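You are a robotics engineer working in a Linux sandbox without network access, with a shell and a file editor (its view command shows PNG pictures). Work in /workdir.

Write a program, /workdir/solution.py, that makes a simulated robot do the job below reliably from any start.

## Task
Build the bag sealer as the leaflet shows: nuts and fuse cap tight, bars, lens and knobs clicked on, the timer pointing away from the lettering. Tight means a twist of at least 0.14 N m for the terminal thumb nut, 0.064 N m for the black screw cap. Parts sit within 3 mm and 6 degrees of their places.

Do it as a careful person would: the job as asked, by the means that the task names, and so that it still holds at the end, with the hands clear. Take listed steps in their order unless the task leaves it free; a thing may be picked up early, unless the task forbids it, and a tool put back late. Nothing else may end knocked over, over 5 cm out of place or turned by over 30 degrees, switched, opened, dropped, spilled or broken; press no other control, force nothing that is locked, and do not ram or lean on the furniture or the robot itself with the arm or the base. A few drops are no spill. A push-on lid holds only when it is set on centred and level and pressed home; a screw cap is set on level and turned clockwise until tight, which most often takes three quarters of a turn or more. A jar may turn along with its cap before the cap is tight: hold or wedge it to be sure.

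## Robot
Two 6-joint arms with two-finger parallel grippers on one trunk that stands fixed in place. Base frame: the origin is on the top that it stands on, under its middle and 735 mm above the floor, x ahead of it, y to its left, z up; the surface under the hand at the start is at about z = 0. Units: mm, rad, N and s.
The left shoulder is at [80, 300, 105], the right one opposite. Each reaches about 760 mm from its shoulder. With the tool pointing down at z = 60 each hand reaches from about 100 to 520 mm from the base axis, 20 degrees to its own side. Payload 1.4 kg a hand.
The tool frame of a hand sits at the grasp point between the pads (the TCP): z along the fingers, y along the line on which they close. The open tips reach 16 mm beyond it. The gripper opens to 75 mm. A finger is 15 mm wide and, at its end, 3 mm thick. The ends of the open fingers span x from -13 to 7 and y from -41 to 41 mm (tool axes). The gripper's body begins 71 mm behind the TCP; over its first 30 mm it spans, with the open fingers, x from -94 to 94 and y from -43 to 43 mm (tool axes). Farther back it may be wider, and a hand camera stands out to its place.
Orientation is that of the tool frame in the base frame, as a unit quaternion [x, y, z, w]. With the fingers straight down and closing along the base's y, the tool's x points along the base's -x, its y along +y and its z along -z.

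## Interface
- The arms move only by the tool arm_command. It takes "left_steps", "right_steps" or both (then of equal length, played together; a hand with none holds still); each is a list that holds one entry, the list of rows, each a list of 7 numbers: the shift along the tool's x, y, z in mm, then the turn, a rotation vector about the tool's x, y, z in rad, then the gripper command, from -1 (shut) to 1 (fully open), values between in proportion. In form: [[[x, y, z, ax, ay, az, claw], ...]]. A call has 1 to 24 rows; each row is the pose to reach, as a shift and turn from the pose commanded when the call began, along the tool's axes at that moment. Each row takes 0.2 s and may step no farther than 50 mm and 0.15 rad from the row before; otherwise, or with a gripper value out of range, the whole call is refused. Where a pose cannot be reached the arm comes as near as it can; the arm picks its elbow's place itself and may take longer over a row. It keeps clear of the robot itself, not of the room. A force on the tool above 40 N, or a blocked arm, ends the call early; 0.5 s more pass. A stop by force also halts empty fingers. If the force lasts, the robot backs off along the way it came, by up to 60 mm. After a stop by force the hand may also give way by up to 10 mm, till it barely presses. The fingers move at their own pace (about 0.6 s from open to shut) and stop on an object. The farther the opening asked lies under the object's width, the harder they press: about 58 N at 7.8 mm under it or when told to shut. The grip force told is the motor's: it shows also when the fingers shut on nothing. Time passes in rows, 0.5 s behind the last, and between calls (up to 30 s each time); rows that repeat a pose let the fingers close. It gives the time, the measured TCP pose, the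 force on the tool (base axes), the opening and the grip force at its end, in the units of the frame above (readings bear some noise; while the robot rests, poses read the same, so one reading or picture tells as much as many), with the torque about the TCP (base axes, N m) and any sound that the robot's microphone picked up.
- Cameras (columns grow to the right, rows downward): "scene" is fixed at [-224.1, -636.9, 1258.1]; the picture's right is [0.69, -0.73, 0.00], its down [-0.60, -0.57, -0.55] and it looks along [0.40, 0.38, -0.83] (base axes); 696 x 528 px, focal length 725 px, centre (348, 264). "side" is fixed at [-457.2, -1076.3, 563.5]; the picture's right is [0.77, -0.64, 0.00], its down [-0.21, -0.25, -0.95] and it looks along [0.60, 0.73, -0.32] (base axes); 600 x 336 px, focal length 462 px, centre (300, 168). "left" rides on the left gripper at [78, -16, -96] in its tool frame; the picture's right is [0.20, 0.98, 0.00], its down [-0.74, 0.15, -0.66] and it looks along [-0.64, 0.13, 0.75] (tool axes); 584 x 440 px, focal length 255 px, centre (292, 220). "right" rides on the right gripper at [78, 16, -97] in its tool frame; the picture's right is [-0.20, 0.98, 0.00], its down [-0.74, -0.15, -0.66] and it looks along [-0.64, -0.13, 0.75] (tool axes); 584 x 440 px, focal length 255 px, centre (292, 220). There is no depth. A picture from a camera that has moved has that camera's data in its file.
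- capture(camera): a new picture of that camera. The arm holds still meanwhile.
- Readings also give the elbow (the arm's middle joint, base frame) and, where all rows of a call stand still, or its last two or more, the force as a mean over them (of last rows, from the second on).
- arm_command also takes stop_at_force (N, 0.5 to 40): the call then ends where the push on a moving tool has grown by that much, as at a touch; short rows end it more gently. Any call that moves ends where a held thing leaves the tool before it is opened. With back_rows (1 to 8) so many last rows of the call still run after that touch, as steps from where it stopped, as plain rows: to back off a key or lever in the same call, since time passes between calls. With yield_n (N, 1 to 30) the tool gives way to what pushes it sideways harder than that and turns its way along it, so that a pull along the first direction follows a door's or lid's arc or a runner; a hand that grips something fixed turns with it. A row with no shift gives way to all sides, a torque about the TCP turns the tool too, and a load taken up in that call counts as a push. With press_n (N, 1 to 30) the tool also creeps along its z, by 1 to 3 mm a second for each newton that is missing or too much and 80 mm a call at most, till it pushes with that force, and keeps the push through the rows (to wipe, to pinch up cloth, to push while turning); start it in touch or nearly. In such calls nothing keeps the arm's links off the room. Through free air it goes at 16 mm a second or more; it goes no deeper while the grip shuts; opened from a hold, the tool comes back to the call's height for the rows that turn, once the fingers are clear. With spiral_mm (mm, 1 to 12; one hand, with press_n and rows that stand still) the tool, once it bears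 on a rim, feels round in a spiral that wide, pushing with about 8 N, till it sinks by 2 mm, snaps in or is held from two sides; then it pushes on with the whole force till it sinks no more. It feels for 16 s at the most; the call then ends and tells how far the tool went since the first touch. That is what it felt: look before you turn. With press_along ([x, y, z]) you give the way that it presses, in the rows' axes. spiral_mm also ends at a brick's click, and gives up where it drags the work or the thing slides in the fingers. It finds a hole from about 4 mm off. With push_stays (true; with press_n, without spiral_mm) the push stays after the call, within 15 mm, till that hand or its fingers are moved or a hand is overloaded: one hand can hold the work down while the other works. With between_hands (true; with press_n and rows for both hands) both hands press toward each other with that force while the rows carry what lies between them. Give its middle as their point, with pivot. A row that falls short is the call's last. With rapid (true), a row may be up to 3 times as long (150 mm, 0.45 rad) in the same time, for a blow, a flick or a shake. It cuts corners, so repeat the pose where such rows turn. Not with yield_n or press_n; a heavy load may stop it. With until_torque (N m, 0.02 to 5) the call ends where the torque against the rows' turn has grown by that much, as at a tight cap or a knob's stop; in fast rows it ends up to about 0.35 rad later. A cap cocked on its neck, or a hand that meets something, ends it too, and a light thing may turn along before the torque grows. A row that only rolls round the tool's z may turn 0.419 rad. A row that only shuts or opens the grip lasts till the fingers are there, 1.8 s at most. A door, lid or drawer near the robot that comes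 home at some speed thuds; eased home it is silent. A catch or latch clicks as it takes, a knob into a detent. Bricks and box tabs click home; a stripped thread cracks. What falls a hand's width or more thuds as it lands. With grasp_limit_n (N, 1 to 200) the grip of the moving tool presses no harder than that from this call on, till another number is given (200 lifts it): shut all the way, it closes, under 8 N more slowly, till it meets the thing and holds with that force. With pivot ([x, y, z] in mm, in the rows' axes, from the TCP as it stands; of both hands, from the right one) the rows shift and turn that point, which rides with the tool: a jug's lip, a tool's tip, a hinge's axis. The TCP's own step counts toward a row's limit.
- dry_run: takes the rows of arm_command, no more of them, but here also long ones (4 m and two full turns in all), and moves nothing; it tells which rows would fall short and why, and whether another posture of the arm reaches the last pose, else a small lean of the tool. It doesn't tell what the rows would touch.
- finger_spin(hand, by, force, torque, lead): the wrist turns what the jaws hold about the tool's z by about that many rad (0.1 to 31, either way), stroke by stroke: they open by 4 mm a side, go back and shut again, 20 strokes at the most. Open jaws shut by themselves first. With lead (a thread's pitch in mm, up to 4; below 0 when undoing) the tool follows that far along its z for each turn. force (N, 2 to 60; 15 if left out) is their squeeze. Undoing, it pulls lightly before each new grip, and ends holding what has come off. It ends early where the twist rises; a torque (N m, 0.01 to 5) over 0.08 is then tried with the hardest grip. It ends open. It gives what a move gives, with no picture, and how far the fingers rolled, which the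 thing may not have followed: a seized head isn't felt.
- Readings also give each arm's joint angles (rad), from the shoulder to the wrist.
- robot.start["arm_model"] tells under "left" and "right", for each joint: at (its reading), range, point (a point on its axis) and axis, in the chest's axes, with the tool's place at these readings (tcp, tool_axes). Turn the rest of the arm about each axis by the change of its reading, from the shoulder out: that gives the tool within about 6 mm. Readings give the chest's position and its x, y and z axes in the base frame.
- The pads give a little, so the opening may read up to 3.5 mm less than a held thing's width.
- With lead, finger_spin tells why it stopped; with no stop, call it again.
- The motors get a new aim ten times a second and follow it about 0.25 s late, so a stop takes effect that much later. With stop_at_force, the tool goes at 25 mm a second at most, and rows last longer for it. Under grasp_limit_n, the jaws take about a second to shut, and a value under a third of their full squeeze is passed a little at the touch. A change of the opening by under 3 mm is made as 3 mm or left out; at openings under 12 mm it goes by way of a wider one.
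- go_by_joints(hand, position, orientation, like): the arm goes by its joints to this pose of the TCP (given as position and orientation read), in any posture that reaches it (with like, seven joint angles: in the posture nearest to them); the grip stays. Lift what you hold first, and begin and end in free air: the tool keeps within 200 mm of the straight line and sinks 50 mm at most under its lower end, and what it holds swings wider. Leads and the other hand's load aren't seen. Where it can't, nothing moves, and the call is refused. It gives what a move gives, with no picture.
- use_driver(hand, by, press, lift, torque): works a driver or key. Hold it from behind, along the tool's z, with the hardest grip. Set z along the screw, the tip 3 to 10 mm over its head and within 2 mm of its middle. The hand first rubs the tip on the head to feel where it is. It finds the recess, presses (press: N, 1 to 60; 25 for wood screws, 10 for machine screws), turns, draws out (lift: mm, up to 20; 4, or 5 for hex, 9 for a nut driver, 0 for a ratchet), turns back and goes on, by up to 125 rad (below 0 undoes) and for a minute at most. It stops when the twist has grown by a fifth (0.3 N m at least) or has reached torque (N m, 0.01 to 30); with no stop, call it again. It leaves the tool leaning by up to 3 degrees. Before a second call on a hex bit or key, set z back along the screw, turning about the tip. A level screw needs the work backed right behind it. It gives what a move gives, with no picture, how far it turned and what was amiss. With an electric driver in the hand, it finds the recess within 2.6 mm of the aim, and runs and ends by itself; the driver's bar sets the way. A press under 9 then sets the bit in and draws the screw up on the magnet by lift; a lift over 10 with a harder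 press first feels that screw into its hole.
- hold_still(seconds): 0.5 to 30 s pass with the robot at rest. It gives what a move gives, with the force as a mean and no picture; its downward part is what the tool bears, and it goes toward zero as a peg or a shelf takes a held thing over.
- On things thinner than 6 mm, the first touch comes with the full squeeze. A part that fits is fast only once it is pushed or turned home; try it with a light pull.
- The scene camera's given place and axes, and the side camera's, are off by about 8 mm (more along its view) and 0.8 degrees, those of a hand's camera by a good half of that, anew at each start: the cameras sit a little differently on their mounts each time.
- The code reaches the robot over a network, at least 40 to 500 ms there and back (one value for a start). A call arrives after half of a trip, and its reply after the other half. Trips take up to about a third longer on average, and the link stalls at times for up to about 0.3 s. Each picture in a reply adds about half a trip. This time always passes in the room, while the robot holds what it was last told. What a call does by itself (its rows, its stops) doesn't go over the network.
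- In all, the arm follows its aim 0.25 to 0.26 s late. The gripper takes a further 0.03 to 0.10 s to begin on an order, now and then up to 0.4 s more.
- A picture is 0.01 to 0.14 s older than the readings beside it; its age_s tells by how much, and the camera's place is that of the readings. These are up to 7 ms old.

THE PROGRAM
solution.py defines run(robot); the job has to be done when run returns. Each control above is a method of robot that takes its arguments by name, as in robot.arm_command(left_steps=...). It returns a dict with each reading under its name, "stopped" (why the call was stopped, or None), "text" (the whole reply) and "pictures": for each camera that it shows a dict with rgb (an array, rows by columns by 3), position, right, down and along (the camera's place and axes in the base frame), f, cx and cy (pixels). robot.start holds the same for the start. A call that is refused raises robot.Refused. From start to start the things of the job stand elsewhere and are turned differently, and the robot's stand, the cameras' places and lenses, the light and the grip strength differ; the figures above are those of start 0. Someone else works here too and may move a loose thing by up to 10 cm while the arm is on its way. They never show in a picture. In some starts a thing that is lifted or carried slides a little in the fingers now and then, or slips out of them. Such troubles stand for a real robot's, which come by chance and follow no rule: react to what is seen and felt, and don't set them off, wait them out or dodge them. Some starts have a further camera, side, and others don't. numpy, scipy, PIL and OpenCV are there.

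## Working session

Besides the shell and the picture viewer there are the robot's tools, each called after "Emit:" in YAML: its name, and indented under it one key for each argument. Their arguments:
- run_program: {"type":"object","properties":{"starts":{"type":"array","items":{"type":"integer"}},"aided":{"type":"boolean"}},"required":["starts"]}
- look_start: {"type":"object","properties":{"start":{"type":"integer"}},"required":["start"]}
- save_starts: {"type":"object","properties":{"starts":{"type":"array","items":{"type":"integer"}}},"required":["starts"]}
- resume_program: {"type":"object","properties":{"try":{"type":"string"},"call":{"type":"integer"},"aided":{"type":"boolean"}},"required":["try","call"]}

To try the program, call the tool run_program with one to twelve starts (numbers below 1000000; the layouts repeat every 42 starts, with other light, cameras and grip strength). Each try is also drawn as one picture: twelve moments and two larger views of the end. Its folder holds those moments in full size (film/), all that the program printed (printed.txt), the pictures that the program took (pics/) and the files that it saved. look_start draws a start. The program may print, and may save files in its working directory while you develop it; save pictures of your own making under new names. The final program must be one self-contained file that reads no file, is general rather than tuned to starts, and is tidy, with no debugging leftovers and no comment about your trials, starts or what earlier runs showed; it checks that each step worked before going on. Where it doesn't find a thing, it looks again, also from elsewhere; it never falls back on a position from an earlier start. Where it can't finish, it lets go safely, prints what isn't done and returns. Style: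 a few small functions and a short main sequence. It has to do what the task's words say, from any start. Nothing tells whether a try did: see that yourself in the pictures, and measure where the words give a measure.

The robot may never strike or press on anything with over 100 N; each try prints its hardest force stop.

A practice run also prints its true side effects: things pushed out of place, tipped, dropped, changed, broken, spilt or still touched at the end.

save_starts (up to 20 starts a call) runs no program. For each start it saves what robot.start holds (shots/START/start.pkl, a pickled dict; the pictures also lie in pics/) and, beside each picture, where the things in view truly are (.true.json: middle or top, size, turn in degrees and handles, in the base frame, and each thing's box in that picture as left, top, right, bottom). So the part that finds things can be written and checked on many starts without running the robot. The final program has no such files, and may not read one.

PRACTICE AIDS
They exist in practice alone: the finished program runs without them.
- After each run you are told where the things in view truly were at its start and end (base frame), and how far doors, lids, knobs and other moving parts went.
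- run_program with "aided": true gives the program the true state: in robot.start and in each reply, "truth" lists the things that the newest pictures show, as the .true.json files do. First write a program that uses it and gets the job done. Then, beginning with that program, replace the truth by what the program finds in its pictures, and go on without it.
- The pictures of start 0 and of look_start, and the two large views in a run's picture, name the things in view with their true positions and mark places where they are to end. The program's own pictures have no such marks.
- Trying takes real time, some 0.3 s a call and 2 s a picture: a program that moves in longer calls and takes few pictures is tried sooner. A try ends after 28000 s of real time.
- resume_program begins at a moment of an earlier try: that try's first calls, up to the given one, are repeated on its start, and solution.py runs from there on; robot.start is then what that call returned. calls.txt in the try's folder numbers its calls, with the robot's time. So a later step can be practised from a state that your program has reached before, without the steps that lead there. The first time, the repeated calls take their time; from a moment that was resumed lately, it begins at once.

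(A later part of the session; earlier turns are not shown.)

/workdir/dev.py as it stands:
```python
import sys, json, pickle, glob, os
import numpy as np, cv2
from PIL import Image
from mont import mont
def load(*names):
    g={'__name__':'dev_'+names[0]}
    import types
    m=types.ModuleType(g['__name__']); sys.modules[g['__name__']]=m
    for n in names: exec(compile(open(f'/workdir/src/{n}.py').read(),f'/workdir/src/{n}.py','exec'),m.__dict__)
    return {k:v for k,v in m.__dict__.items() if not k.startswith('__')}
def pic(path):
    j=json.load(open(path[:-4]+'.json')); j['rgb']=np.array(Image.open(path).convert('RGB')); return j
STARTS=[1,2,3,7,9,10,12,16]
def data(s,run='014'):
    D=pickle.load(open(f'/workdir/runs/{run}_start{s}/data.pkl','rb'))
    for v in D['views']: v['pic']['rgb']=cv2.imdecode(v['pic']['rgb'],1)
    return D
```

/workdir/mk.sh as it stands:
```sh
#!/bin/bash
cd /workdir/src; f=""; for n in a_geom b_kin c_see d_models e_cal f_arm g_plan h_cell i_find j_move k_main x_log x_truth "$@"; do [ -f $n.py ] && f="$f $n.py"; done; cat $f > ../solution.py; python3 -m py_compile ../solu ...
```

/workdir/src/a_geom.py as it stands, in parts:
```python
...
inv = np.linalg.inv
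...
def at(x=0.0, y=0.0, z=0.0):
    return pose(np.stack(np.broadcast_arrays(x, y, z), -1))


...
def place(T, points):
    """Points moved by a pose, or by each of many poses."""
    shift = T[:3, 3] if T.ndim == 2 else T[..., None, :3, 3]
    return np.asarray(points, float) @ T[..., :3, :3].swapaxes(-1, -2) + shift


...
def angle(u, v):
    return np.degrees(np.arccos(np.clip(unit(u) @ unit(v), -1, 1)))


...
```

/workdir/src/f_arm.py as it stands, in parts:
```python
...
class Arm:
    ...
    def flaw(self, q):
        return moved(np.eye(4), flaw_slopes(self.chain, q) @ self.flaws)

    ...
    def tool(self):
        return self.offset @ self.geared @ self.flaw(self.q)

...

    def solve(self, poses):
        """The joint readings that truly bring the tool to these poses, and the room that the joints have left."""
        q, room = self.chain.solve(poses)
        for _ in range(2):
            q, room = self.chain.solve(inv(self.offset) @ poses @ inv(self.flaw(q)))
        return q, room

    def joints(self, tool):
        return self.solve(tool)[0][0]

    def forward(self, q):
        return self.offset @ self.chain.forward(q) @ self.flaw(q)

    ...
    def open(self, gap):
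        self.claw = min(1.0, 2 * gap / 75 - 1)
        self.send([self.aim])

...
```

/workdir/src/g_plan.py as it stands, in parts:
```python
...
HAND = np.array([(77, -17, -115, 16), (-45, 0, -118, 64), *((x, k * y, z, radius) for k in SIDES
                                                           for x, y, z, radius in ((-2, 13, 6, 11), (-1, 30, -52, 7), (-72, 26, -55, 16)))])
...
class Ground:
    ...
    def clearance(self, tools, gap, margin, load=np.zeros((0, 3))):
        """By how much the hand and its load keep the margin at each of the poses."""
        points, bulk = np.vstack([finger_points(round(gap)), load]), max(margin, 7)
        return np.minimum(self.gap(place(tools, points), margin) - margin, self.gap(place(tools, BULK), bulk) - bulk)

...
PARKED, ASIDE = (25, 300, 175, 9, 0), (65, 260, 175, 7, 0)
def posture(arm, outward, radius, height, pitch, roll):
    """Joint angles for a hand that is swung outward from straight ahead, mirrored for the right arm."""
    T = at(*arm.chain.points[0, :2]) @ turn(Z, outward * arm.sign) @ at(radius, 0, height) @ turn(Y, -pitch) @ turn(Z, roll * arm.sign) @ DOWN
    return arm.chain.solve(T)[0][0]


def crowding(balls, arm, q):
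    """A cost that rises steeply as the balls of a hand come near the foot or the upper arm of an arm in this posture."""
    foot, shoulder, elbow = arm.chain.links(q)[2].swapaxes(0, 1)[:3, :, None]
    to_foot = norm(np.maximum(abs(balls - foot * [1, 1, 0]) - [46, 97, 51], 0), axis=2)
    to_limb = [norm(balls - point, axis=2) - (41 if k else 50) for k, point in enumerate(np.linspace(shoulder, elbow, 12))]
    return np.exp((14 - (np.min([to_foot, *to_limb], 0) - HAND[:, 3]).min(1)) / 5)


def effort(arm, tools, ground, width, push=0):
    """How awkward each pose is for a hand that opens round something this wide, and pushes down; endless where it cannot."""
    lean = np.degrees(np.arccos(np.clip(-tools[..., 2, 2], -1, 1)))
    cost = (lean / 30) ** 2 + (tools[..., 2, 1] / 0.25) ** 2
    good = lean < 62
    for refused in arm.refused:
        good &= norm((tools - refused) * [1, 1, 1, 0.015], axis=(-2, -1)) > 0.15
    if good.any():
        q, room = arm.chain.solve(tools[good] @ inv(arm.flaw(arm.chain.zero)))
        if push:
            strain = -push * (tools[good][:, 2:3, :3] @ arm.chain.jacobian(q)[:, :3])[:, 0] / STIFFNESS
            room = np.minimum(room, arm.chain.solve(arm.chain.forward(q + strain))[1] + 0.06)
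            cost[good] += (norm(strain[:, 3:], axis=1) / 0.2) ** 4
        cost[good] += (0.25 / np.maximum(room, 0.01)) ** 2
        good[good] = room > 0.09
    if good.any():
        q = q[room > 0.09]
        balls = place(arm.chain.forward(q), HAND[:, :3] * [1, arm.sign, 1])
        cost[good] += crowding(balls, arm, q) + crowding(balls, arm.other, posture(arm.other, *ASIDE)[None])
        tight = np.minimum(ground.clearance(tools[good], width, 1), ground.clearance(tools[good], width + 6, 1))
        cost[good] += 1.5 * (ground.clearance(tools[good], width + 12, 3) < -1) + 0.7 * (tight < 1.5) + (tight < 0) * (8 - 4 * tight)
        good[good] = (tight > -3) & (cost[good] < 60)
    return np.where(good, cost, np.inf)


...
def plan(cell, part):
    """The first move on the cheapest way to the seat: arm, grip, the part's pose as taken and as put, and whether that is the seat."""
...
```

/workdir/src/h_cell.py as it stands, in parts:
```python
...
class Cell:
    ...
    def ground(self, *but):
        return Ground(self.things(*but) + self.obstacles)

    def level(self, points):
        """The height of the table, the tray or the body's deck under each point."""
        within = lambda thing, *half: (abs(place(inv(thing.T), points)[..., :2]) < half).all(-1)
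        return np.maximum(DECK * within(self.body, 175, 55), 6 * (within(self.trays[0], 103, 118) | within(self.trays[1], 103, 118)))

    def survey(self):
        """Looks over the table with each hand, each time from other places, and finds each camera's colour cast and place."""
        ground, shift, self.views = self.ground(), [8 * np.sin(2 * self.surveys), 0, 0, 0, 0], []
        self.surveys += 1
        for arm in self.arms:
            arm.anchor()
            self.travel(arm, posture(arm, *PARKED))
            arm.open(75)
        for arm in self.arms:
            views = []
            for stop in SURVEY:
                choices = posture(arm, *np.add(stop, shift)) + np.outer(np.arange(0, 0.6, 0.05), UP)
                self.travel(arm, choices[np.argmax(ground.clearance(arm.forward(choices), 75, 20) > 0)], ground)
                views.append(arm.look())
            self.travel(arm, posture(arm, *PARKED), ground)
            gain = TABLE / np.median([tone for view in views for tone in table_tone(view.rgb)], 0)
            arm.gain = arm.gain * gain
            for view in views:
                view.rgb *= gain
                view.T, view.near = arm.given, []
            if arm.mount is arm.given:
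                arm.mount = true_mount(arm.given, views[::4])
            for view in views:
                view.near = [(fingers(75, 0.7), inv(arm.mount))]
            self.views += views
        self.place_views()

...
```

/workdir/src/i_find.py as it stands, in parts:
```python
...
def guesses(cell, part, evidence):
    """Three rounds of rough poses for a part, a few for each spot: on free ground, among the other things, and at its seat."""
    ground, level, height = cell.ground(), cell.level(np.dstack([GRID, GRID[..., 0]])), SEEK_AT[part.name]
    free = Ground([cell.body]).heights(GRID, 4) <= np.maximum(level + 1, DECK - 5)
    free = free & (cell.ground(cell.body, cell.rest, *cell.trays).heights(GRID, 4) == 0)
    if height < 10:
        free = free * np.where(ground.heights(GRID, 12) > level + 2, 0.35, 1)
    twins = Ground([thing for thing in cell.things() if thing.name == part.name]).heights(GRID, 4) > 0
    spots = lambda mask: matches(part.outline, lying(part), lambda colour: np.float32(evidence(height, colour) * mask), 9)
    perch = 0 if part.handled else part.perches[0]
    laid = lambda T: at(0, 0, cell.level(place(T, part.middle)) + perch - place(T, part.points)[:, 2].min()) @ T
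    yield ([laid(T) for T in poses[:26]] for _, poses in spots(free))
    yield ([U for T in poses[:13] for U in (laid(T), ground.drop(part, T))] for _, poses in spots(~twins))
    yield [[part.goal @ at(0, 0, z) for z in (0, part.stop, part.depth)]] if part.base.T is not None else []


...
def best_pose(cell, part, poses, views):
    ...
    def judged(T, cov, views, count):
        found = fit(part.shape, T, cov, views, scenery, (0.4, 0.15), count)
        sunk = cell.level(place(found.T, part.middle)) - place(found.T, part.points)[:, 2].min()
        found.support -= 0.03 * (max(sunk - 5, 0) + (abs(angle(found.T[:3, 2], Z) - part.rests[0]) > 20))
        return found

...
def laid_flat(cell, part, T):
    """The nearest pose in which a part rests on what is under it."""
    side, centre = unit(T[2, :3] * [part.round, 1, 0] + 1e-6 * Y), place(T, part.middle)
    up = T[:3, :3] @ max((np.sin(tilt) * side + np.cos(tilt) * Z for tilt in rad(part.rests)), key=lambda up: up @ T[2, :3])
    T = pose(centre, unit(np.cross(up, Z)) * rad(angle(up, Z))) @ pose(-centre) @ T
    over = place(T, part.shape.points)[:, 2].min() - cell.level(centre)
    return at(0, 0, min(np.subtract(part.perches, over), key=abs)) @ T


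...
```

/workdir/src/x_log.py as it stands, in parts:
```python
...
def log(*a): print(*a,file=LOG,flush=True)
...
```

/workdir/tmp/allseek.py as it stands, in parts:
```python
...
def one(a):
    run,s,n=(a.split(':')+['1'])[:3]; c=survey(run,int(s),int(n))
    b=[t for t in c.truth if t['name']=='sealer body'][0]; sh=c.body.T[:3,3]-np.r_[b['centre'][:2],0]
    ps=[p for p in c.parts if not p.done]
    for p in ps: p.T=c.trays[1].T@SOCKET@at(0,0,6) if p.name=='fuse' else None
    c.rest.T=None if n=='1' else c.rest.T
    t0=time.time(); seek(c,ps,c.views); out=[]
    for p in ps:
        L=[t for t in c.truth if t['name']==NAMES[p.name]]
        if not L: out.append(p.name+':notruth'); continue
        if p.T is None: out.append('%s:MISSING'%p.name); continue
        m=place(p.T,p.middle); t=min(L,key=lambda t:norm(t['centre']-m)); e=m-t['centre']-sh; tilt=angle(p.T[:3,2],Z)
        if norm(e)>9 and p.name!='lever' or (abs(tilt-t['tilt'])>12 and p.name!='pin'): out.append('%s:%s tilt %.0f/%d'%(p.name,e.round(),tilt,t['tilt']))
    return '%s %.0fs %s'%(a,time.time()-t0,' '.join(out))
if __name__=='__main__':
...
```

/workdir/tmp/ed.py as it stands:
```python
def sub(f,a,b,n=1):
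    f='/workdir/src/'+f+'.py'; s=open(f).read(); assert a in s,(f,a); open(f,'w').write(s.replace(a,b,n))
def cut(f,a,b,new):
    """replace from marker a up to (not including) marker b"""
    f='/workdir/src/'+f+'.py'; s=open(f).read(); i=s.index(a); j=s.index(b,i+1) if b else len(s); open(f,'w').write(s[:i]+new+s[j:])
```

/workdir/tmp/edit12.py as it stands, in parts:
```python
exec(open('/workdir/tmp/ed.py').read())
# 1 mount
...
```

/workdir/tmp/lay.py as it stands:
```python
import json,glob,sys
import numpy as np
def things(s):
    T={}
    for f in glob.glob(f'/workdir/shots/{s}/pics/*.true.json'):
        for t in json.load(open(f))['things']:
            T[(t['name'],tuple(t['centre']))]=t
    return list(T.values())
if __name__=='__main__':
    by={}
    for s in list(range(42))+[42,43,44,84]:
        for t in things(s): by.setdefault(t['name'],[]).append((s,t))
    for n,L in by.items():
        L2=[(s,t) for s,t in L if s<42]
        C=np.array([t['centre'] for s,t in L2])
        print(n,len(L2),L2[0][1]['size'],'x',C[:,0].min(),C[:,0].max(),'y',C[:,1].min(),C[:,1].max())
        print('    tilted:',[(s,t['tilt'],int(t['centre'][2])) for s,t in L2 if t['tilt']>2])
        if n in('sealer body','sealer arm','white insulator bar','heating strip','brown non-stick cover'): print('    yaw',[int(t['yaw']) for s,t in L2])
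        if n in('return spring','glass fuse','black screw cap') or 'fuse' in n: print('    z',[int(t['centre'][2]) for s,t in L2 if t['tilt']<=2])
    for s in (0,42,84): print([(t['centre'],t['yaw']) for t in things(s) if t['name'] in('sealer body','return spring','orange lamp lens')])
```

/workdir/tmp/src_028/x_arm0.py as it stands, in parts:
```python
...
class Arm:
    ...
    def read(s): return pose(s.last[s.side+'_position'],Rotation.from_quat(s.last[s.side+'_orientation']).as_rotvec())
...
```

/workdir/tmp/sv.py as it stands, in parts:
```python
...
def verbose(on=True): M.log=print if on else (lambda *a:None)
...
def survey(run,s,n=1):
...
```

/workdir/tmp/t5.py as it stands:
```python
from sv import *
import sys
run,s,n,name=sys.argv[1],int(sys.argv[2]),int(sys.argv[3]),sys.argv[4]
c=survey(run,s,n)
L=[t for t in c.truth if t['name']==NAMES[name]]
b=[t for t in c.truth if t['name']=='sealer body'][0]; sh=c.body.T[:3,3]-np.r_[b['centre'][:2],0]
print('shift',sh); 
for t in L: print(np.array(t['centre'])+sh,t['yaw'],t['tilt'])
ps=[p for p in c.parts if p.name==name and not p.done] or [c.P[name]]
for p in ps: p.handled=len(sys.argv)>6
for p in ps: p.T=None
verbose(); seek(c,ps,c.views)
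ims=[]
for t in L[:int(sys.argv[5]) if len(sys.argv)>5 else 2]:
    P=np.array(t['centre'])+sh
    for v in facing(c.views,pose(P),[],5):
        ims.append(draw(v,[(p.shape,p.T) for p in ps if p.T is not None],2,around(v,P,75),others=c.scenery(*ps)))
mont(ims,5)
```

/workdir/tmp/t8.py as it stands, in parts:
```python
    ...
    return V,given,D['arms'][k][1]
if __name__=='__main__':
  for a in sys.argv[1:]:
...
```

```bash
cd /workdir/tmp && cat > t11.py <<'E'
from sv import *
import sys
def one(a):
    run,s=a.split(':'); c=survey(run,int(s)); out=[]; t0=time.time()
    M.log=lambda *a: out.append('%s:%s %s t%g'%(a[1][:4],a[2][0],a[3].replace('take ','').replace(' on ','+').split(' dir')[0],a[9])+('*' if a[5] else '')) if a[0]=='plan' else None
    for p in c.parts:
        p.steady=True
        try: plan(c,p)
        except Trouble as e: out.append('!'+str(e))
        p.done,p.T=True,p.goal
    return '%s %.0fs %s'%(a,time.time()-t0,' '.join(out))
if __name__=='__main__':
    import multiprocessing
    with multiprocessing.Pool(2) as P:
        for r in P.imap(one,sys.argv[1:]): print(r,flush=True)
E
OMP_NUM_THREADS=1 python3 t11.py 028:{12,13,14,16,17,18,19,22}
```

```text
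028:12 68s insu:l 0.5+0.6 t-7.5 stri:l 0.6+0.7 t-7.5 nut:l 0.5+0.7 t-7.5 nut:l 2.3+3.4 t-52.5 cove:l 0.5+0.7 t-7.5 bar:r 0.6+2.6 t-7.5 bar:r 0.6+2.2 t-7.5 spri:l 0.3+0.4 t-7.5 fuse:l 0.9+0.8 t-15 time:l 2.1+0.8 t0 lens:r 0.7+0.8 t-15 cap:r 0.5+10.1 t90* leve:l 0.2+0.8 t0 pin:r 19.5+4.2 t-75* knob:r 1.1+1.3 t-30
028:13 41s insu:l 0.7+0.9 t-15 stri:l 0.8+1.3 t-15 nut:l 0.5+0.9 t7.5 nut:l 0.5+1.4 t-30 cove:l 0.4+1.3 t-7.5 bar:r 0.6+1.9 t-7.5 bar:r 0.6+1.9 t-7.5 spri:r 3.2+1.4 t15 fuse:r 0.3+0.9 t7.5 time:r 0.9+1.3 t-15 lens:r 0.5+0.7 t-7.5 cap:r 0.6+11.6 t-90* leve:l 0.7+1.3 t-7.5 pin:r 0.9+2.1 t-82.5 knob:r 1.1+1.3 t-30
028:14 63s insu:l 0.7+0.9 t-15 stri:l 0.7+1.3 t-15 nut:l 0.5+0.9 t7.5 nut:l 2.1+1.2 t-22.5 cove:l 0.3+1.4 t-7.5 bar:r 0.8+2.7 t-7.5 bar:r 0.6+2.2 t-7.5 spri:l 2.0+0.7 t15 fuse:r 0.6+1.0 t-15 time:r 1.0+1.3 t-22.5 lens:r 0.5+0.8 t-7.5 cap:r 0.2+11.1 t-90* leve:l 0.9+1.4 t-15 pin:r 16.2+11.9 t-90* knob:r 0.6+1.8 t-22.5
028:16 26s insu:l 0.7+0.9 t-15 stri:l 0.7+1.3 t-15 nut:l 0.5+0.9 t-7.5 nut:l 1.1+1.1 t-22.5 cove:l 0.3+1.3 t-7.5 bar:r 0.6+2.9 t-7.5 bar:r 0.6+2.3 t-7.5 spri:l 9.4+1.0 t15 fuse:r 0.7+1.2 t-15 time:r 2.4+1.9 t-22.5 lens:r 0.6+0.8 t-15 cap:r 0.4+1.0 t-15 leve:l 0.7+1.3 t7.5 pin:r 3.7+2.8 t60* knob:r 1.1+1.4 t-30
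028:17 40s insu:l 0.5+0.9 t-7.5 stri:l 0.6+1.1 t-7.5 nut:l 0.5+0.8 t-7.5 nut:l 1.0+1.1 t-22.5 cove:l 0.3+0.7 t-7.5 bar:r 0.6+2.3 t-7.5 bar:r 0.7+2.1 t-7.5 spri:l 1.1+0.8 t15 fuse:r 0.2+1.3 t7.5 time:r 1.0+1.3 t-22.5 lens:r 0.5+0.9 t-7.5 cap:r 0.5+11.3 t-90* leve:l 0.6+1.2 t-7.5 pin:r 4.0+4.2 t-90 knob:r 1.1+1.5 t-30
028:18 40s insu:l 0.5+0.7 t-7.5 stri:l 0.5+0.8 t-7.5 nut:l 0.6+0.8 t-7.5 nut:l 1.3+1.4 t22.5 cove:l 0.3+0.5 t-7.5 bar:r 0.8+2.3 t-7.5 bar:r 0.6+2.1 t-7.5 spri:l 0.8+0.9 t7.5 fuse:r 0.7+1.4 t-15 time:r 0.9+2.6 t-22.5 lens:r 0.7+0.8 t-15 cap:r 4.3+3.8 t52.5* leve:l 0.6+1.3 t-7.5 pin:r 0.7+5.6 t-90 knob:r 1.1+1.4 t-30
028:19 4s insu:l 0.5+0.8 t-7.5 stri:l 0.5+1.0 t-7.5 nut:l 0.4+0.7 t-22.5 nut:l 0.6+1.1 t-15 cove:l 0.3+0.9 t-7.5 bar:r 2.1+2.8 t-15 bar:r 0.6+2.8 t-7.5 spri:l 0.7+0.8 t7.5 fuse:l 1.1+1.0 t-22.5 time:r 0.9+1.5 t-22.5 lens:r 2.2+0.8 t-15 cap:r 0.7+0.8 t-22.5 leve:l 0.6+1.3 t-7.5 pin:r 0.9+3.6 t-75 knob:r 1.1+1.6 t-30
028:22 59s insu:l 0.5+0.7 t-7.5 stri:l 0.5+0.8 t-7.5 nut:l 0.7+0.9 t-15 nut:l 0.6+0.8 t-7.5 cove:l 0.2+0.7 t0 bar:r 0.8+2.0 t-7.5 bar:r 0.6+2.0 t-7.5 spri:r 0.5+0.4 t-15 fuse:r 0.2+0.7 t0 time:r 0.5+0.6 t-7.5 lens:r 2.0+0.6 t-7.5 cap:r 0.5+10.7 t90* leve:l 1.3+5.6 t15* pin:r 3.1+7.0 t90* knob:r 0.3+1.4 t-15
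```

```bash
cd /workdir && sed -i 's/np.exp((14 - (np.min/np.exp((18 - (np.min/' src/g_plan.py && ./mk.sh && grep -h "^plan pin\|^plan cap" runs/028_start{14,17,22}/log.txt | cut -c1-120; cd tmp; cat > t12.py <<'E'
from sv import *
import sys
for a in sys.argv[2:]:
    run,s=a.split(':'); c=survey(run,int(s)); name=sys.argv[1]
    for p in c.parts:
        if p.name==name: break
        p.done,p.T=True,p.goal
    verbose(); t0=time.time(); arm,grip,start,end,final=plan(c,p); tool=start@grip.tool
    q=arm.joints(tool)[None]; balls=place(arm.chain.forward(q),HAND[:,:3]*[1,arm.sign,1]); g=c.ground(p)
    print(a,place(p.T,p.middle),'tilt %.0f'%angle(p.T[:3,2],Z),'margin',[18-5*np.log(x) for x in (crowding(balls,arm,q),crowding(balls,arm.other,posture(arm.other,*ASIDE)[None]))],'clear',[g.clearance(tool,grip.width+k,1) for k in (0,6)],'y %.2f'%tool[2,1],'lean %.0f'%angle(tool[:3,2],-Z),'%.0fs'%(time.time()-t0))
E
OMP_NUM_THREADS=1 python3 t12.py spring 028:{13,14,16,17}; OMP_NUM_THREADS=1 python3 t12.py pin 028:{12,14}
```

```text
plan cap right take 0.2 on 11.1 direct 46.3 spots 172 contact [ 0  0 20] tilt -90.0 inset 7
plan cap right take 3.1 on 5.0 direct 8.1 spots 172 contact [ 0  0 20] tilt 52.5 inset 11
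plan cap right take 1.6 on 10.3 direct 13.9 spots 172 contact [ 0  0 20] tilt 67.5 inset 11
plan cap right take 0.6 on 11.2 direct 13.9 spots 172 contact [ 0  0 20] tilt 90.0 inset 7
plan cap right take 7.6 on 6.4 direct 13.9 spots 172 contact [ 0  0 20] tilt 52.5 inset 13
plan pin right take 23.8 on 7.8 direct 31.5 spots 156 contact [ 0  0 11] tilt -82.5 inset 13
plan pin right take 23.4 on 10.4 direct 34.2 spots 156 contact [ 0  0 11] tilt -90.0 inset 13
plan pin left take 2.2 on 2.5 direct 4.7 spots 0 contact [ 0  0 11] tilt 67.5 inset 13
plan cap right take 0.5 on 11.3 direct inf spots 165 contact [ 0  0 20] tilt -90.0 inset 11
plan cap right take 4.1 on 3.4 direct 7.5 spots 165 contact [ 0  0 20] tilt 45.0 inset 11
plan cap right take 1.9 on 9.4 direct 22.3 spots 165 contact [ 0  0 20] tilt 60.0 inset 11
plan cap right take 0.7 on 12.3 direct 22.3 spots 165 contact [ 0  0 20] tilt 90.0 inset 7
plan cap right take 1.2 on 12.7 direct 22.3 spots 165 contact [ 0  0 20] tilt 75.0 inset 11
plan cap right take 3.7 on 12.6 direct 22.3 spots 165 contact [ 0  0 20] tilt 90.0 inset 11
plan cap right take 4.1 on 12.6 direct 22.3 spots 165 contact [ 0  0 20] tilt 90.0 inset 11
plan cap right take 4.7 on 3.9 direct 8.6 spots 165 contact [ 0  0 20] tilt 45.0 inset 11
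plan pin right take 2.1 on 3.1 direct 5.1 spots 0 contact [ 0  0 11] tilt -90.0 inset 11
plan pin right take 2.1 on 6.7 direct 8.7 spots 157 contact [ 0  0 11] tilt -90.0 inset 11
plan pin right take 2.1 on 8.5 direct inf spots 157 contact [ 0  0 11] tilt -90.0 inset 11
plan pin right take 1.2 on 3.9 direct 5.1 spots 0 contact [ 0  0 11] tilt -75.0 inset 11
plan cap right take 0.5 on 10.7 direct 22.9 spots 179 contact [ 0  0 20] tilt 90.0 inset 11
plan cap right take 1.0 on 12.0 direct 20.9 spots 182 contact [ 0  0 20] tilt -90.0 inset 11
plan cap right take 2.9 on 14.0 direct 51.4 spots 182 contact [ 0  0 20] tilt 75.0 inset 13
plan cap right take 3.5 on 5.8 direct 9.3 spots 182 contact [ 0  0 20] tilt 52.5 inset 11
plan cap right take 2.6 on 18.7 direct 33.7 spots 181 contact [ 0  0 20] tilt -105.0 inset 11
plan cap right take 7.1 on 10.5 direct 17.6 spots 181 contact [ 0  0 20] tilt 60.0 inset 11
plan pin right take 2.6 on 5.9 direct 17.7 spots 148 contact [ 0  0 11] tilt 90.0 inset 11
plan pin right take 3.4 on 8.3 direct 15.3 spots 147 contact [ 0  0 11] tilt 75.0 inset 11
plan pin right take 1.6 on 1.9 direct 3.4 spots 0 contact [ 0  0 11] tilt -90.0 inset 11
plan pin right take 1.7 on 4.3 direct 6.0 spots 0 contact [ 0  0 11] tilt -75.0 inset 11
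plan pin right take 3.7 on 4.1 direct 7.8 spots 147 contact [ 0  0 11] tilt -105.0 inset 13
plan pin right take 5.7 on 3.1 direct 8.8 spots 147 contact [ 0  0 11] tilt -90.0 inset 13
plan pin right take 6.4 on 3.1 direct 9.5 spots 147 contact [ 0  0 11] tilt -90.0 inset 13
plan pin right take 7.1 on 5.3 direct 12.4 spots 148 contact [ 0  0 11] tilt -75.0 inset 13
plan pin right take 3.5 on 11.6 direct 15.1 spots 148 contact [ 0  0 11] tilt -60.0 inset 11
plan pin right take 6.7 on 6.5 direct 13.2 spots 148 contact [ 0  0 11] tilt -97.5 inset 11
plan pin right take 6.3 on 8.8 direct 15.1 spots 147 contact [ 0  0 11] tilt -75.0 inset 11
plan pin right take 9.5 on 9.4 direct 18.9 spots 147 contact [ 0  0 11] tilt -90.0 inset 11
plan pin right take 9.8 on 12.3 direct 22.1 spots 148 contact [ 0  0 11] tilt -75.0 inset 11
plan pin right take 8.5 on 16.5 direct 25.0 spots 149 contact [ 0  0 11] tilt -60.0 inset 11
plan pin right take 14.0 on 13.4 direct 27.4 spots 150 contact [ 0  0 11] tilt -90.0 inset 11
plan pin right take 13.9 on 16.3 direct 30.2 spots 148 contact [ 0  0 11] tilt -75.0 inset 11
plan pin right take 12.6 on 20.5 direct 33.0 spots 149 contact [ 0  0 11] tilt -60.0 inset 11
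plan pin right take 18.4 on 17.4 direct 35.8 spots 147 contact [ 0  0 11] tilt -90.0 inset 11
plan pin right take 9.7 on 28.4 direct 38.3 spots 149 contact [ 0  0 11] tilt 60.0 inset 13
plan pin left take 4.4 on 10.4 direct 14.8 spots 149 contact [ 0  0 11] tilt -105.0 inset 13
plan spring right take 4.5 on 1.4 direct 5.9 spots 0 contact [ 0  0 31] tilt 15.0 inset 11
028:13 [127.6 221.9  20. ] tilt 0 margin [array([171.8]), array([2.2])] clear [np.float64(23.95781738631199), np.float64(23.95781728840317)] y -0.00 lean 15 1s
plan spring left take 2.5 on 1.0 direct 3.5 spots 0 contact [ 0  0 31] tilt 22.5 inset 7
028:14 [156.4 303.3  20. ] tilt 0 margin [array([20.2]), array([478.2])] clear [np.float64(20.030417208885112), np.float64(20.030412818821898)] y -0.00 lean 23 1s
plan spring left take 19.6 on 1.0 direct 20.7 spots 0 contact [ 0  0 31] tilt 15.0 inset 11
028:16 [112.  244.3  20. ] tilt 0 margin [array([0.5]), array([399.2])] clear [np.float64(23.957669251440656), np.float64(23.957667846962284)] y -0.00 lean 15 1s
plan spring left take 1.3 on 1.1 direct 2.4 spots 0 contact [ 0  0 31] tilt 22.5 inset 7
028:17 [139.2 253.5  20. ] tilt 0 margin [array([21.3]), array([430.4])] clear [np.float64(20.03050326380205), np.float64(20.030496990865284)] y -0.00 lean 22 1s
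plan pin right take 19.5 on 4.6 direct 24.1 spots 164 contact [ 0  0 11] tilt -75.0 inset 13
028:12 [ 327.2 -331.5    8.8] tilt 90 margin [array([127.2]), array([417.8])] clear [np.float64(-1.8455910223834806), np.float64(-1.8473768657462166)] y 0.00 lean 15 27s
plan pin right take 16.2 on 11.9 direct 31.5 spots 156 contact [  0   0 -12] tilt -90.0 inset 13
028:14 [ 277.2 -374.     8.8] tilt 90 margin [array([102.8]), array([588.9])] clear [np.float64(2.1993133256209507), np.float64(0.09631879260322407)] y 0.70 lean 45 22s
```

```bash
cd /workdir/tmp && python3 - <<'E'
from lay import *
for s in range(42):
    print(s,[(t['centre'],t['yaw'],t['tilt']) for t in things(s) if 'pin' in t['name']],end='; ')
E
echo; OMP_NUM_THREADS=1 python3 t5.py 028 12 1 pin | tail -3; cp m.png m1.png; OMP_NUM_THREADS=1 python3 t5.py 028 14 1 pin | tail -3; python3 -c "
import cv2,numpy as np
cv2.imwrite('m.png',np.vstack([cv2.imread('m1.png'),cv2.imread('m.png')]))"; sed -n '/^== pin/,/^== knob/p' ../runs/028_start14/log.txt | grep -vE "locate|settled|miss \[.*tilt" | head -30 | cut -c1-150
```

```text
0 [([310.0, -449.0, 15.0], -159.0, 0)]; 1 [([365.0, -349.0, 15.0], -7.0, 13)]; 2 [([363.0, -437.0, 15.0], -116.0, 0)]; 3 [([280.0, -247.0, 15.0], 120.0, 0)]; 4 [([379.0, -441.0, 15.0], -77.0, 1)]; 5 [([333.0, -289.0, 15.0], 107.0, 0)]; 6 [([309.0, -335.0, 15.0], 19.0, 0)]; 7 [([346.0, -247.0, 15.0], 130.0, 0)]; 8 [([262.0, -350.0, 15.0], 114.0, 0)]; 9 [([335.0, -354.0, 14.0], 33.0, 11)]; 10 [([236.0, -446.0, 15.0], 128.0, 0)]; 11 [([255.0, -227.0, 15.0], -85.0, 12)]; 12 [([337.0, -327.0, 15.0], -165.0, 0)]; 13 [([275.0, -407.0, 15.0], -179.0, 0)]; 14 [([282.0, -369.0, 9.0], 88.0, 0)]; 15 [([338.0, -418.0, 15.0], -85.0, 1)]; 16 [([329.0, -346.0, 15.0], -73.0, 0)]; 17 [([372.0, -367.0, 15.0],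 121.0, 0)]; 18 [([255.0, -357.0, 14.0], -45.0, 16)]; 19 [([249.0, -313.0, 15.0], -77.0, 96)]; 20 [([232.0, -408.0, 9.0], 7.0, 23)]; 21 [([264.0, -349.0, 15.0], -110.0, 0)]; 22 [([234.0, -454.0, 9.0], -173.0, 45)]; 23 [([320.0, -218.0, 15.0], 144.0, 0)]; 24 [([393.0, -226.0, 9.0], -86.0, 125)]; 25 [([282.0, -358.0, 15.0], -158.0, 0)]; 26 [([254.0, -419.0, 14.0], -73.0, 10)]; 27 [([262.0, -317.0, 9.0], -88.0, 0)]; 28 [([361.0, -415.0, 15.0], -90.0, 1)]; 29 [([391.0, -342.0, 15.0], -80.0, 1)]; 30 [([301.0, -407.0, 15.0], -88.0, 1)]; 31 [([270.0, -290.0, 15.0], 171.0, 0)]; 32 [([352.0, -359.0, 13.0], -48.0, 25)]; 33 [([454.0, -372.0, 15.0], -172.0, 0)]; 34 [([240.0, -326.0, 15.0], 107.0, 0)]; 35 [([261.0, -277.0, 14.0], -124.0, 32)]; 36 [([214.0, -395.0, 15.0], 141.0, 0)]; 37 [([510.0, -373.0, 9.0], -101.0, 0)]; 38 [([313.0, -388.0, 15.0], 11.0, 0)]; 39 [([235.0, -428.0, 15.0], 75.0, 0)]; 40 [([545.0, -367.0, 9.0], 11.0, 8)]; 41 [([504.0, -339.0, 9.0], -168.0, 90)]; 
[ 325.  -328.5   15. ] -165.0 0
    pin 0.64 24 0.64 [ 326.4 -330.9   11.6] 90
      down pin True 0.3 2.7  0.63 0.62
[ 286.1 -373.5    9. ] 88.0 0
    pin 0.68 24 0.68 [ 277.9 -374.8    7.8] 92
      down pin True 1.8 1.5  0.68 0.67
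== pin t 1963.8 cpu 331
plan pin right take 23.8 on 7.8 direct 31.5 spots 156 contact [ 0  0 11] tilt -82.5 inset 13
    refused right hand would fall short: row 6, 7, 8, 9 (row 6: joint 4 at its end (1 is at the shoulder); short by 113.0 
plan pin right take 23.4 on 10.4 direct 34.2 spots 156 contact [ 0  0 11] tilt -90.0 inset 13
    see h40 [60.8] [-0.6  2.8 -0.7  2.9 -1.3  0. ] miss [ -0.9 -18.3  34.8  -0.2  -1.8   2.4]
    see h14 [60.1 61.2] [-1.3  2.6 -1.1  2.7 -0.7 -0. ] miss [ 0.3 -7.9 13.  -0.1  0.8  0.5]
    see h0 [59.  61.5 58.8] [-2.   3.1 -1.6  2.3 -0.2  0. ] miss [ 0.  -0.4  1.1  0.   0.6 -0.2]
  gap 16.4 width 17.4 55.0
    measure 0.59 [ 0.2  0.  -0.   0.1  1.3 -0.2]
    measure 0.72 [ 0.  -0.1  0.1  0.2  2.1 -0.1]
  TRUE pin (array([198.6, -99.1, -83. ]), 22, np.float64(-67.0))
plan pin left take 2.2 on 2.5 direct 4.7 spots 0 contact [ 0  0 11] tilt 67.5 inset 13
    see h40 [67.7] [ 0.5  1.2 -1.3  0.7 -0.2 -0. ] miss [11.3 -0.7 36.2 -0.2 -0.6 -1. ]
    see h14 [67.4 70.7] [ 0.6  0.9 -1.3  0.5 -0.4  0. ] miss [ 4.  -0.1 12.5  0.  -0.7  0. ]
    see h0 [67.5 70.5 68.7] [ 0.5  0.4 -1.3  0.4 -0.3  0. ] miss [-0.6  0.  -0.4  0.1 -0.2  0.2]
  gap 16.4 width 17.4 55.1
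    measure 0.62 [-0.5  0.1  0.2 -0.   0.  -0.1]
    measure 0.71 [-0.5 -0.   0.4 -0.2 -1.2 -0.1]
    measure 0.51 [-0.7 -0.1  0.6  0.8 -0.9  0.8]
    measure 0.53 [-0.7 -0.1  0.5  0.8 -1.2  0.9]
  lined [-1.4 -4.  50. ] tilt 1.4  F [ 1.5 -0.6 -0.3] gap 16.4
  entered [-0.5  0.6 43.5] tilt 0.6  F [ 0.6 -0.1  0.7] gap 16.4
  slid [ 0.8 -0.6 43.2] tilt 1.2  F [ 0.7 -2.4  4.5] gap 16.4
  wiggled [ 1.2 -1.2 36.8] tilt 0.6  F [-0.4 -0.5  1.2] gap 16.4
  slid [ 0.9 -0.6 30.6] tilt 0.2  F [ 0.5 -0.9  1.5] gap 16.4
  slid [ 1.3 -0.6 29. ] tilt 0.9  F [ 2.  -2.   0.8] gap 16.4
  wiggled [ 1.3 -1.4 24.7] tilt 0.4  F [-1.9 -0.3  2.9] gap 16.4
  slid [ 0.5 -0.4 16.3] tilt 0.7  F [-0.8 -0.   0.6] gap 16.4
  slid [ 0.9 -0.4 14.1] tilt 0.6  F [ 2.2 -0.1  2.3] gap 16.4
  slid [ 1.3 -0.4 11.4] tilt 0.8  F [ 1.  -0.4  1.4] gap 16.4
```

View /workdir/tmp/m.png

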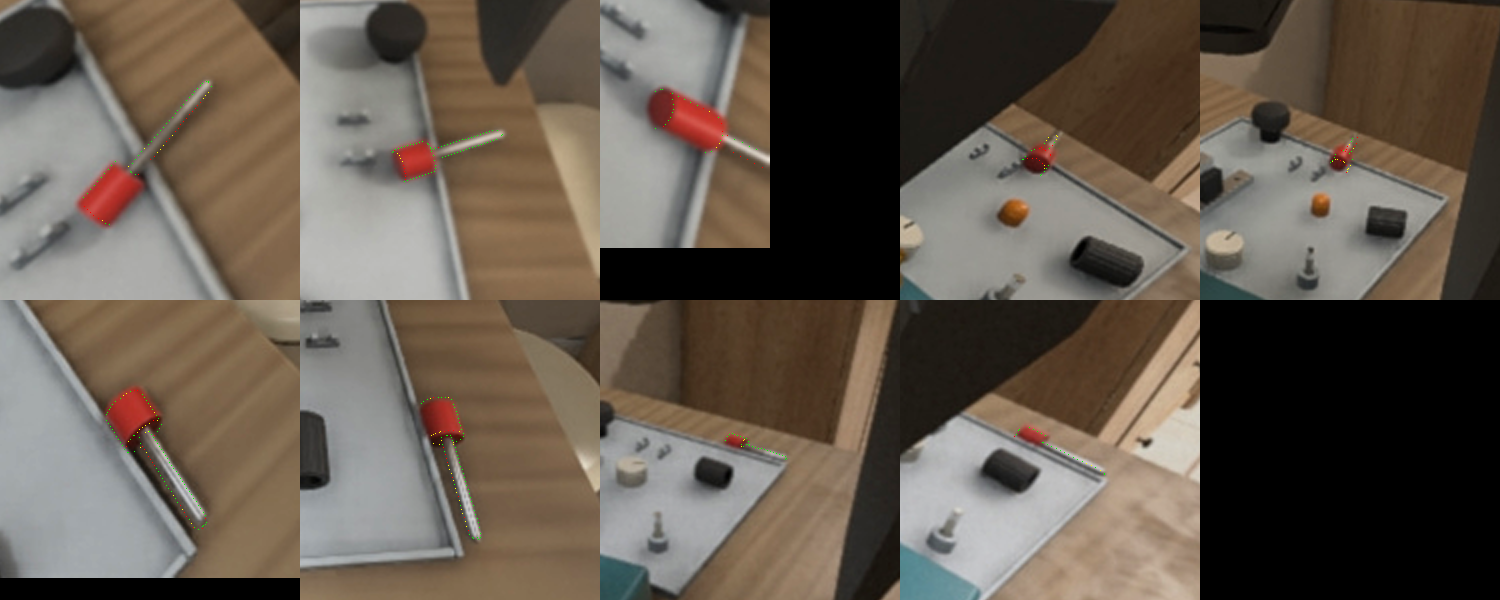

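```bash
cd /workdir && python3 - <<'E'
exec(open('/workdir/tmp/ed.py').read())
sub('h_cell','''    def survey(self):''','''    def hover(self, part, T):
        """How high the lowest spot of a part in this pose is over that level."""
        points = place(T, part.points)
        return points[:, 2].min() - self.level(points[points[:, 2] < points[:, 2].min() + 1].mean(0))

    def survey(self):''')
sub('i_find','''at(0, 0, cell.level(place(T, part.middle)) + perch - place(T, part.points)[:, 2].min()) @ T''','''at(0, 0, perch - cell.hover(part, T)) @ T''')
sub('i_find','''        sunk = cell.level(place(found.T, part.middle)) - place(found.T, part.points)[:, 2].min()
        found.support -= 0.03 * (max(sunk - 5, 0) +''','''        found.support -= 0.03 * (max(-5 - cell.hover(part, found.T), 0) +''')
sub('i_find','''    over = place(T, part.shape.points)[:, 2].min() - cell.level(centre)
    return at(0, 0, min(np.subtract(part.perches, over), key=abs)) @ T''','''    return at(0, 0, min(np.subtract(part.perches, cell.hover(part, T)), key=abs)) @ T''')
sub('g_plan','''        q, room = arm.chain.solve(tools[good] @ inv(arm.flaw(arm.chain.zero)))
''','''        q, room = arm.solve(tools[good], 1)
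''')
sub('f_arm','''    def solve(self, poses):
        """The joint readings that truly bring the tool to these poses, and the room that the joints have left."""
        q, room = self.chain.solve(poses)
        for _ in range(2):''','''    def solve(self, poses, rounds=2):
        """The joint readings that truly bring the tool to these poses, and the room that the joints have left."""
        q, room = self.chain.solve(poses)
        for _ in range(rounds):''')
E
./mk.sh; cd tmp; OMP_NUM_THREADS=1 python3 t5.py 028 12 1 pin | tail -2;  OMP_NUM_THREADS=1 python3 -m cProfile -s tottime t12.py pin 028:14 | head -30 | cut -c1-150
```

```text
    pin 0.64 24 0.64 [ 326.3 -330.9   11.9] 91
      down pin True 0.7 3.0  0.63 0.62
plan pin right take 15.9 on 11.9 direct 30.8 spots 156 contact [  0   0 -12] tilt -90.0 inset 13
028:14 [ 277.2 -374.     8.8] tilt 90 margin [array([102.8]), array([588.9])] clear [np.float64(2.1993133256209507), np.float64(0.09631879260322407)] 
         3150594 function calls (3114013 primitive calls) in 32.832 seconds

   Ordered by: internal time

   ncalls  tottime  percall  cumtime  percall filename:lineno(function)
     4036    9.121    0.002   13.480    0.003 g_plan.py:133(heights)
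     6210    5.780    0.001    5.796    0.001 a_geom.py:43(place)
     6848    3.459    0.001    3.459    0.001 _methods.py:98(_clip)
     1942    2.625    0.001    4.094    0.002 b_kin.py:42(solve)
     3231    1.495    0.000    3.192    0.001 b_kin.py:24(links)
    46497    1.072    0.000    1.727    0.000 a_geom.py:26(pose)
    53894    1.054    0.000    1.054    0.000 {method 'reduce' of 'numpy.ufunc' objects}
     3856    1.013    0.000   14.663    0.004 g_plan.py:140(gap)
    29547    1.007    0.000    1.007    0.000 {method 'astype' of 'numpy.ndarray' objects}
     5283    0.460    0.000    0.550    0.000 _linalg.py:557(inv)
     1286    0.325    0.000    1.852    0.001 g_plan.py:168(crowding)
      650    0.241    0.000    2.928    0.005 e_cal.py:10(flaw_slopes)
      648    0.234    0.000   30.702    0.047 g_plan.py:176(effort)
      158    0.228    0.001   30.901    0.196 g_plan.py:201(options)
    24739    0.216    0.000    0.294    0.000 _stride_tricks_impl.py:340(_broadcast_to)
     4278    0.179    0.000    0.417    0.000 numeric.py:1556(cross)
     9892    0.174    0.000    0.187    0.000 shape_base.py:380(stack)
     3888    0.165    0.000    0.187    0.000 _linalg.py:2380(det)
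     4001    0.148    0.000    0.197    0.000 _index_tricks_impl.py:344(__getitem__)
     3888    0.147    0.000    0.259    0.000 numeric.py:2373(isclose)
    17815    0.140    0.000    0.657    0.000 _linalg.py:2623(norm)
    49203    0.120    0.000    0.492    0.000 _stride_tricks_impl.py:481(broadcast_arrays)
    21723    0.116    0.000    0.116    0.000 {method 'outer' of 'numpy.ufunc' objects}
```

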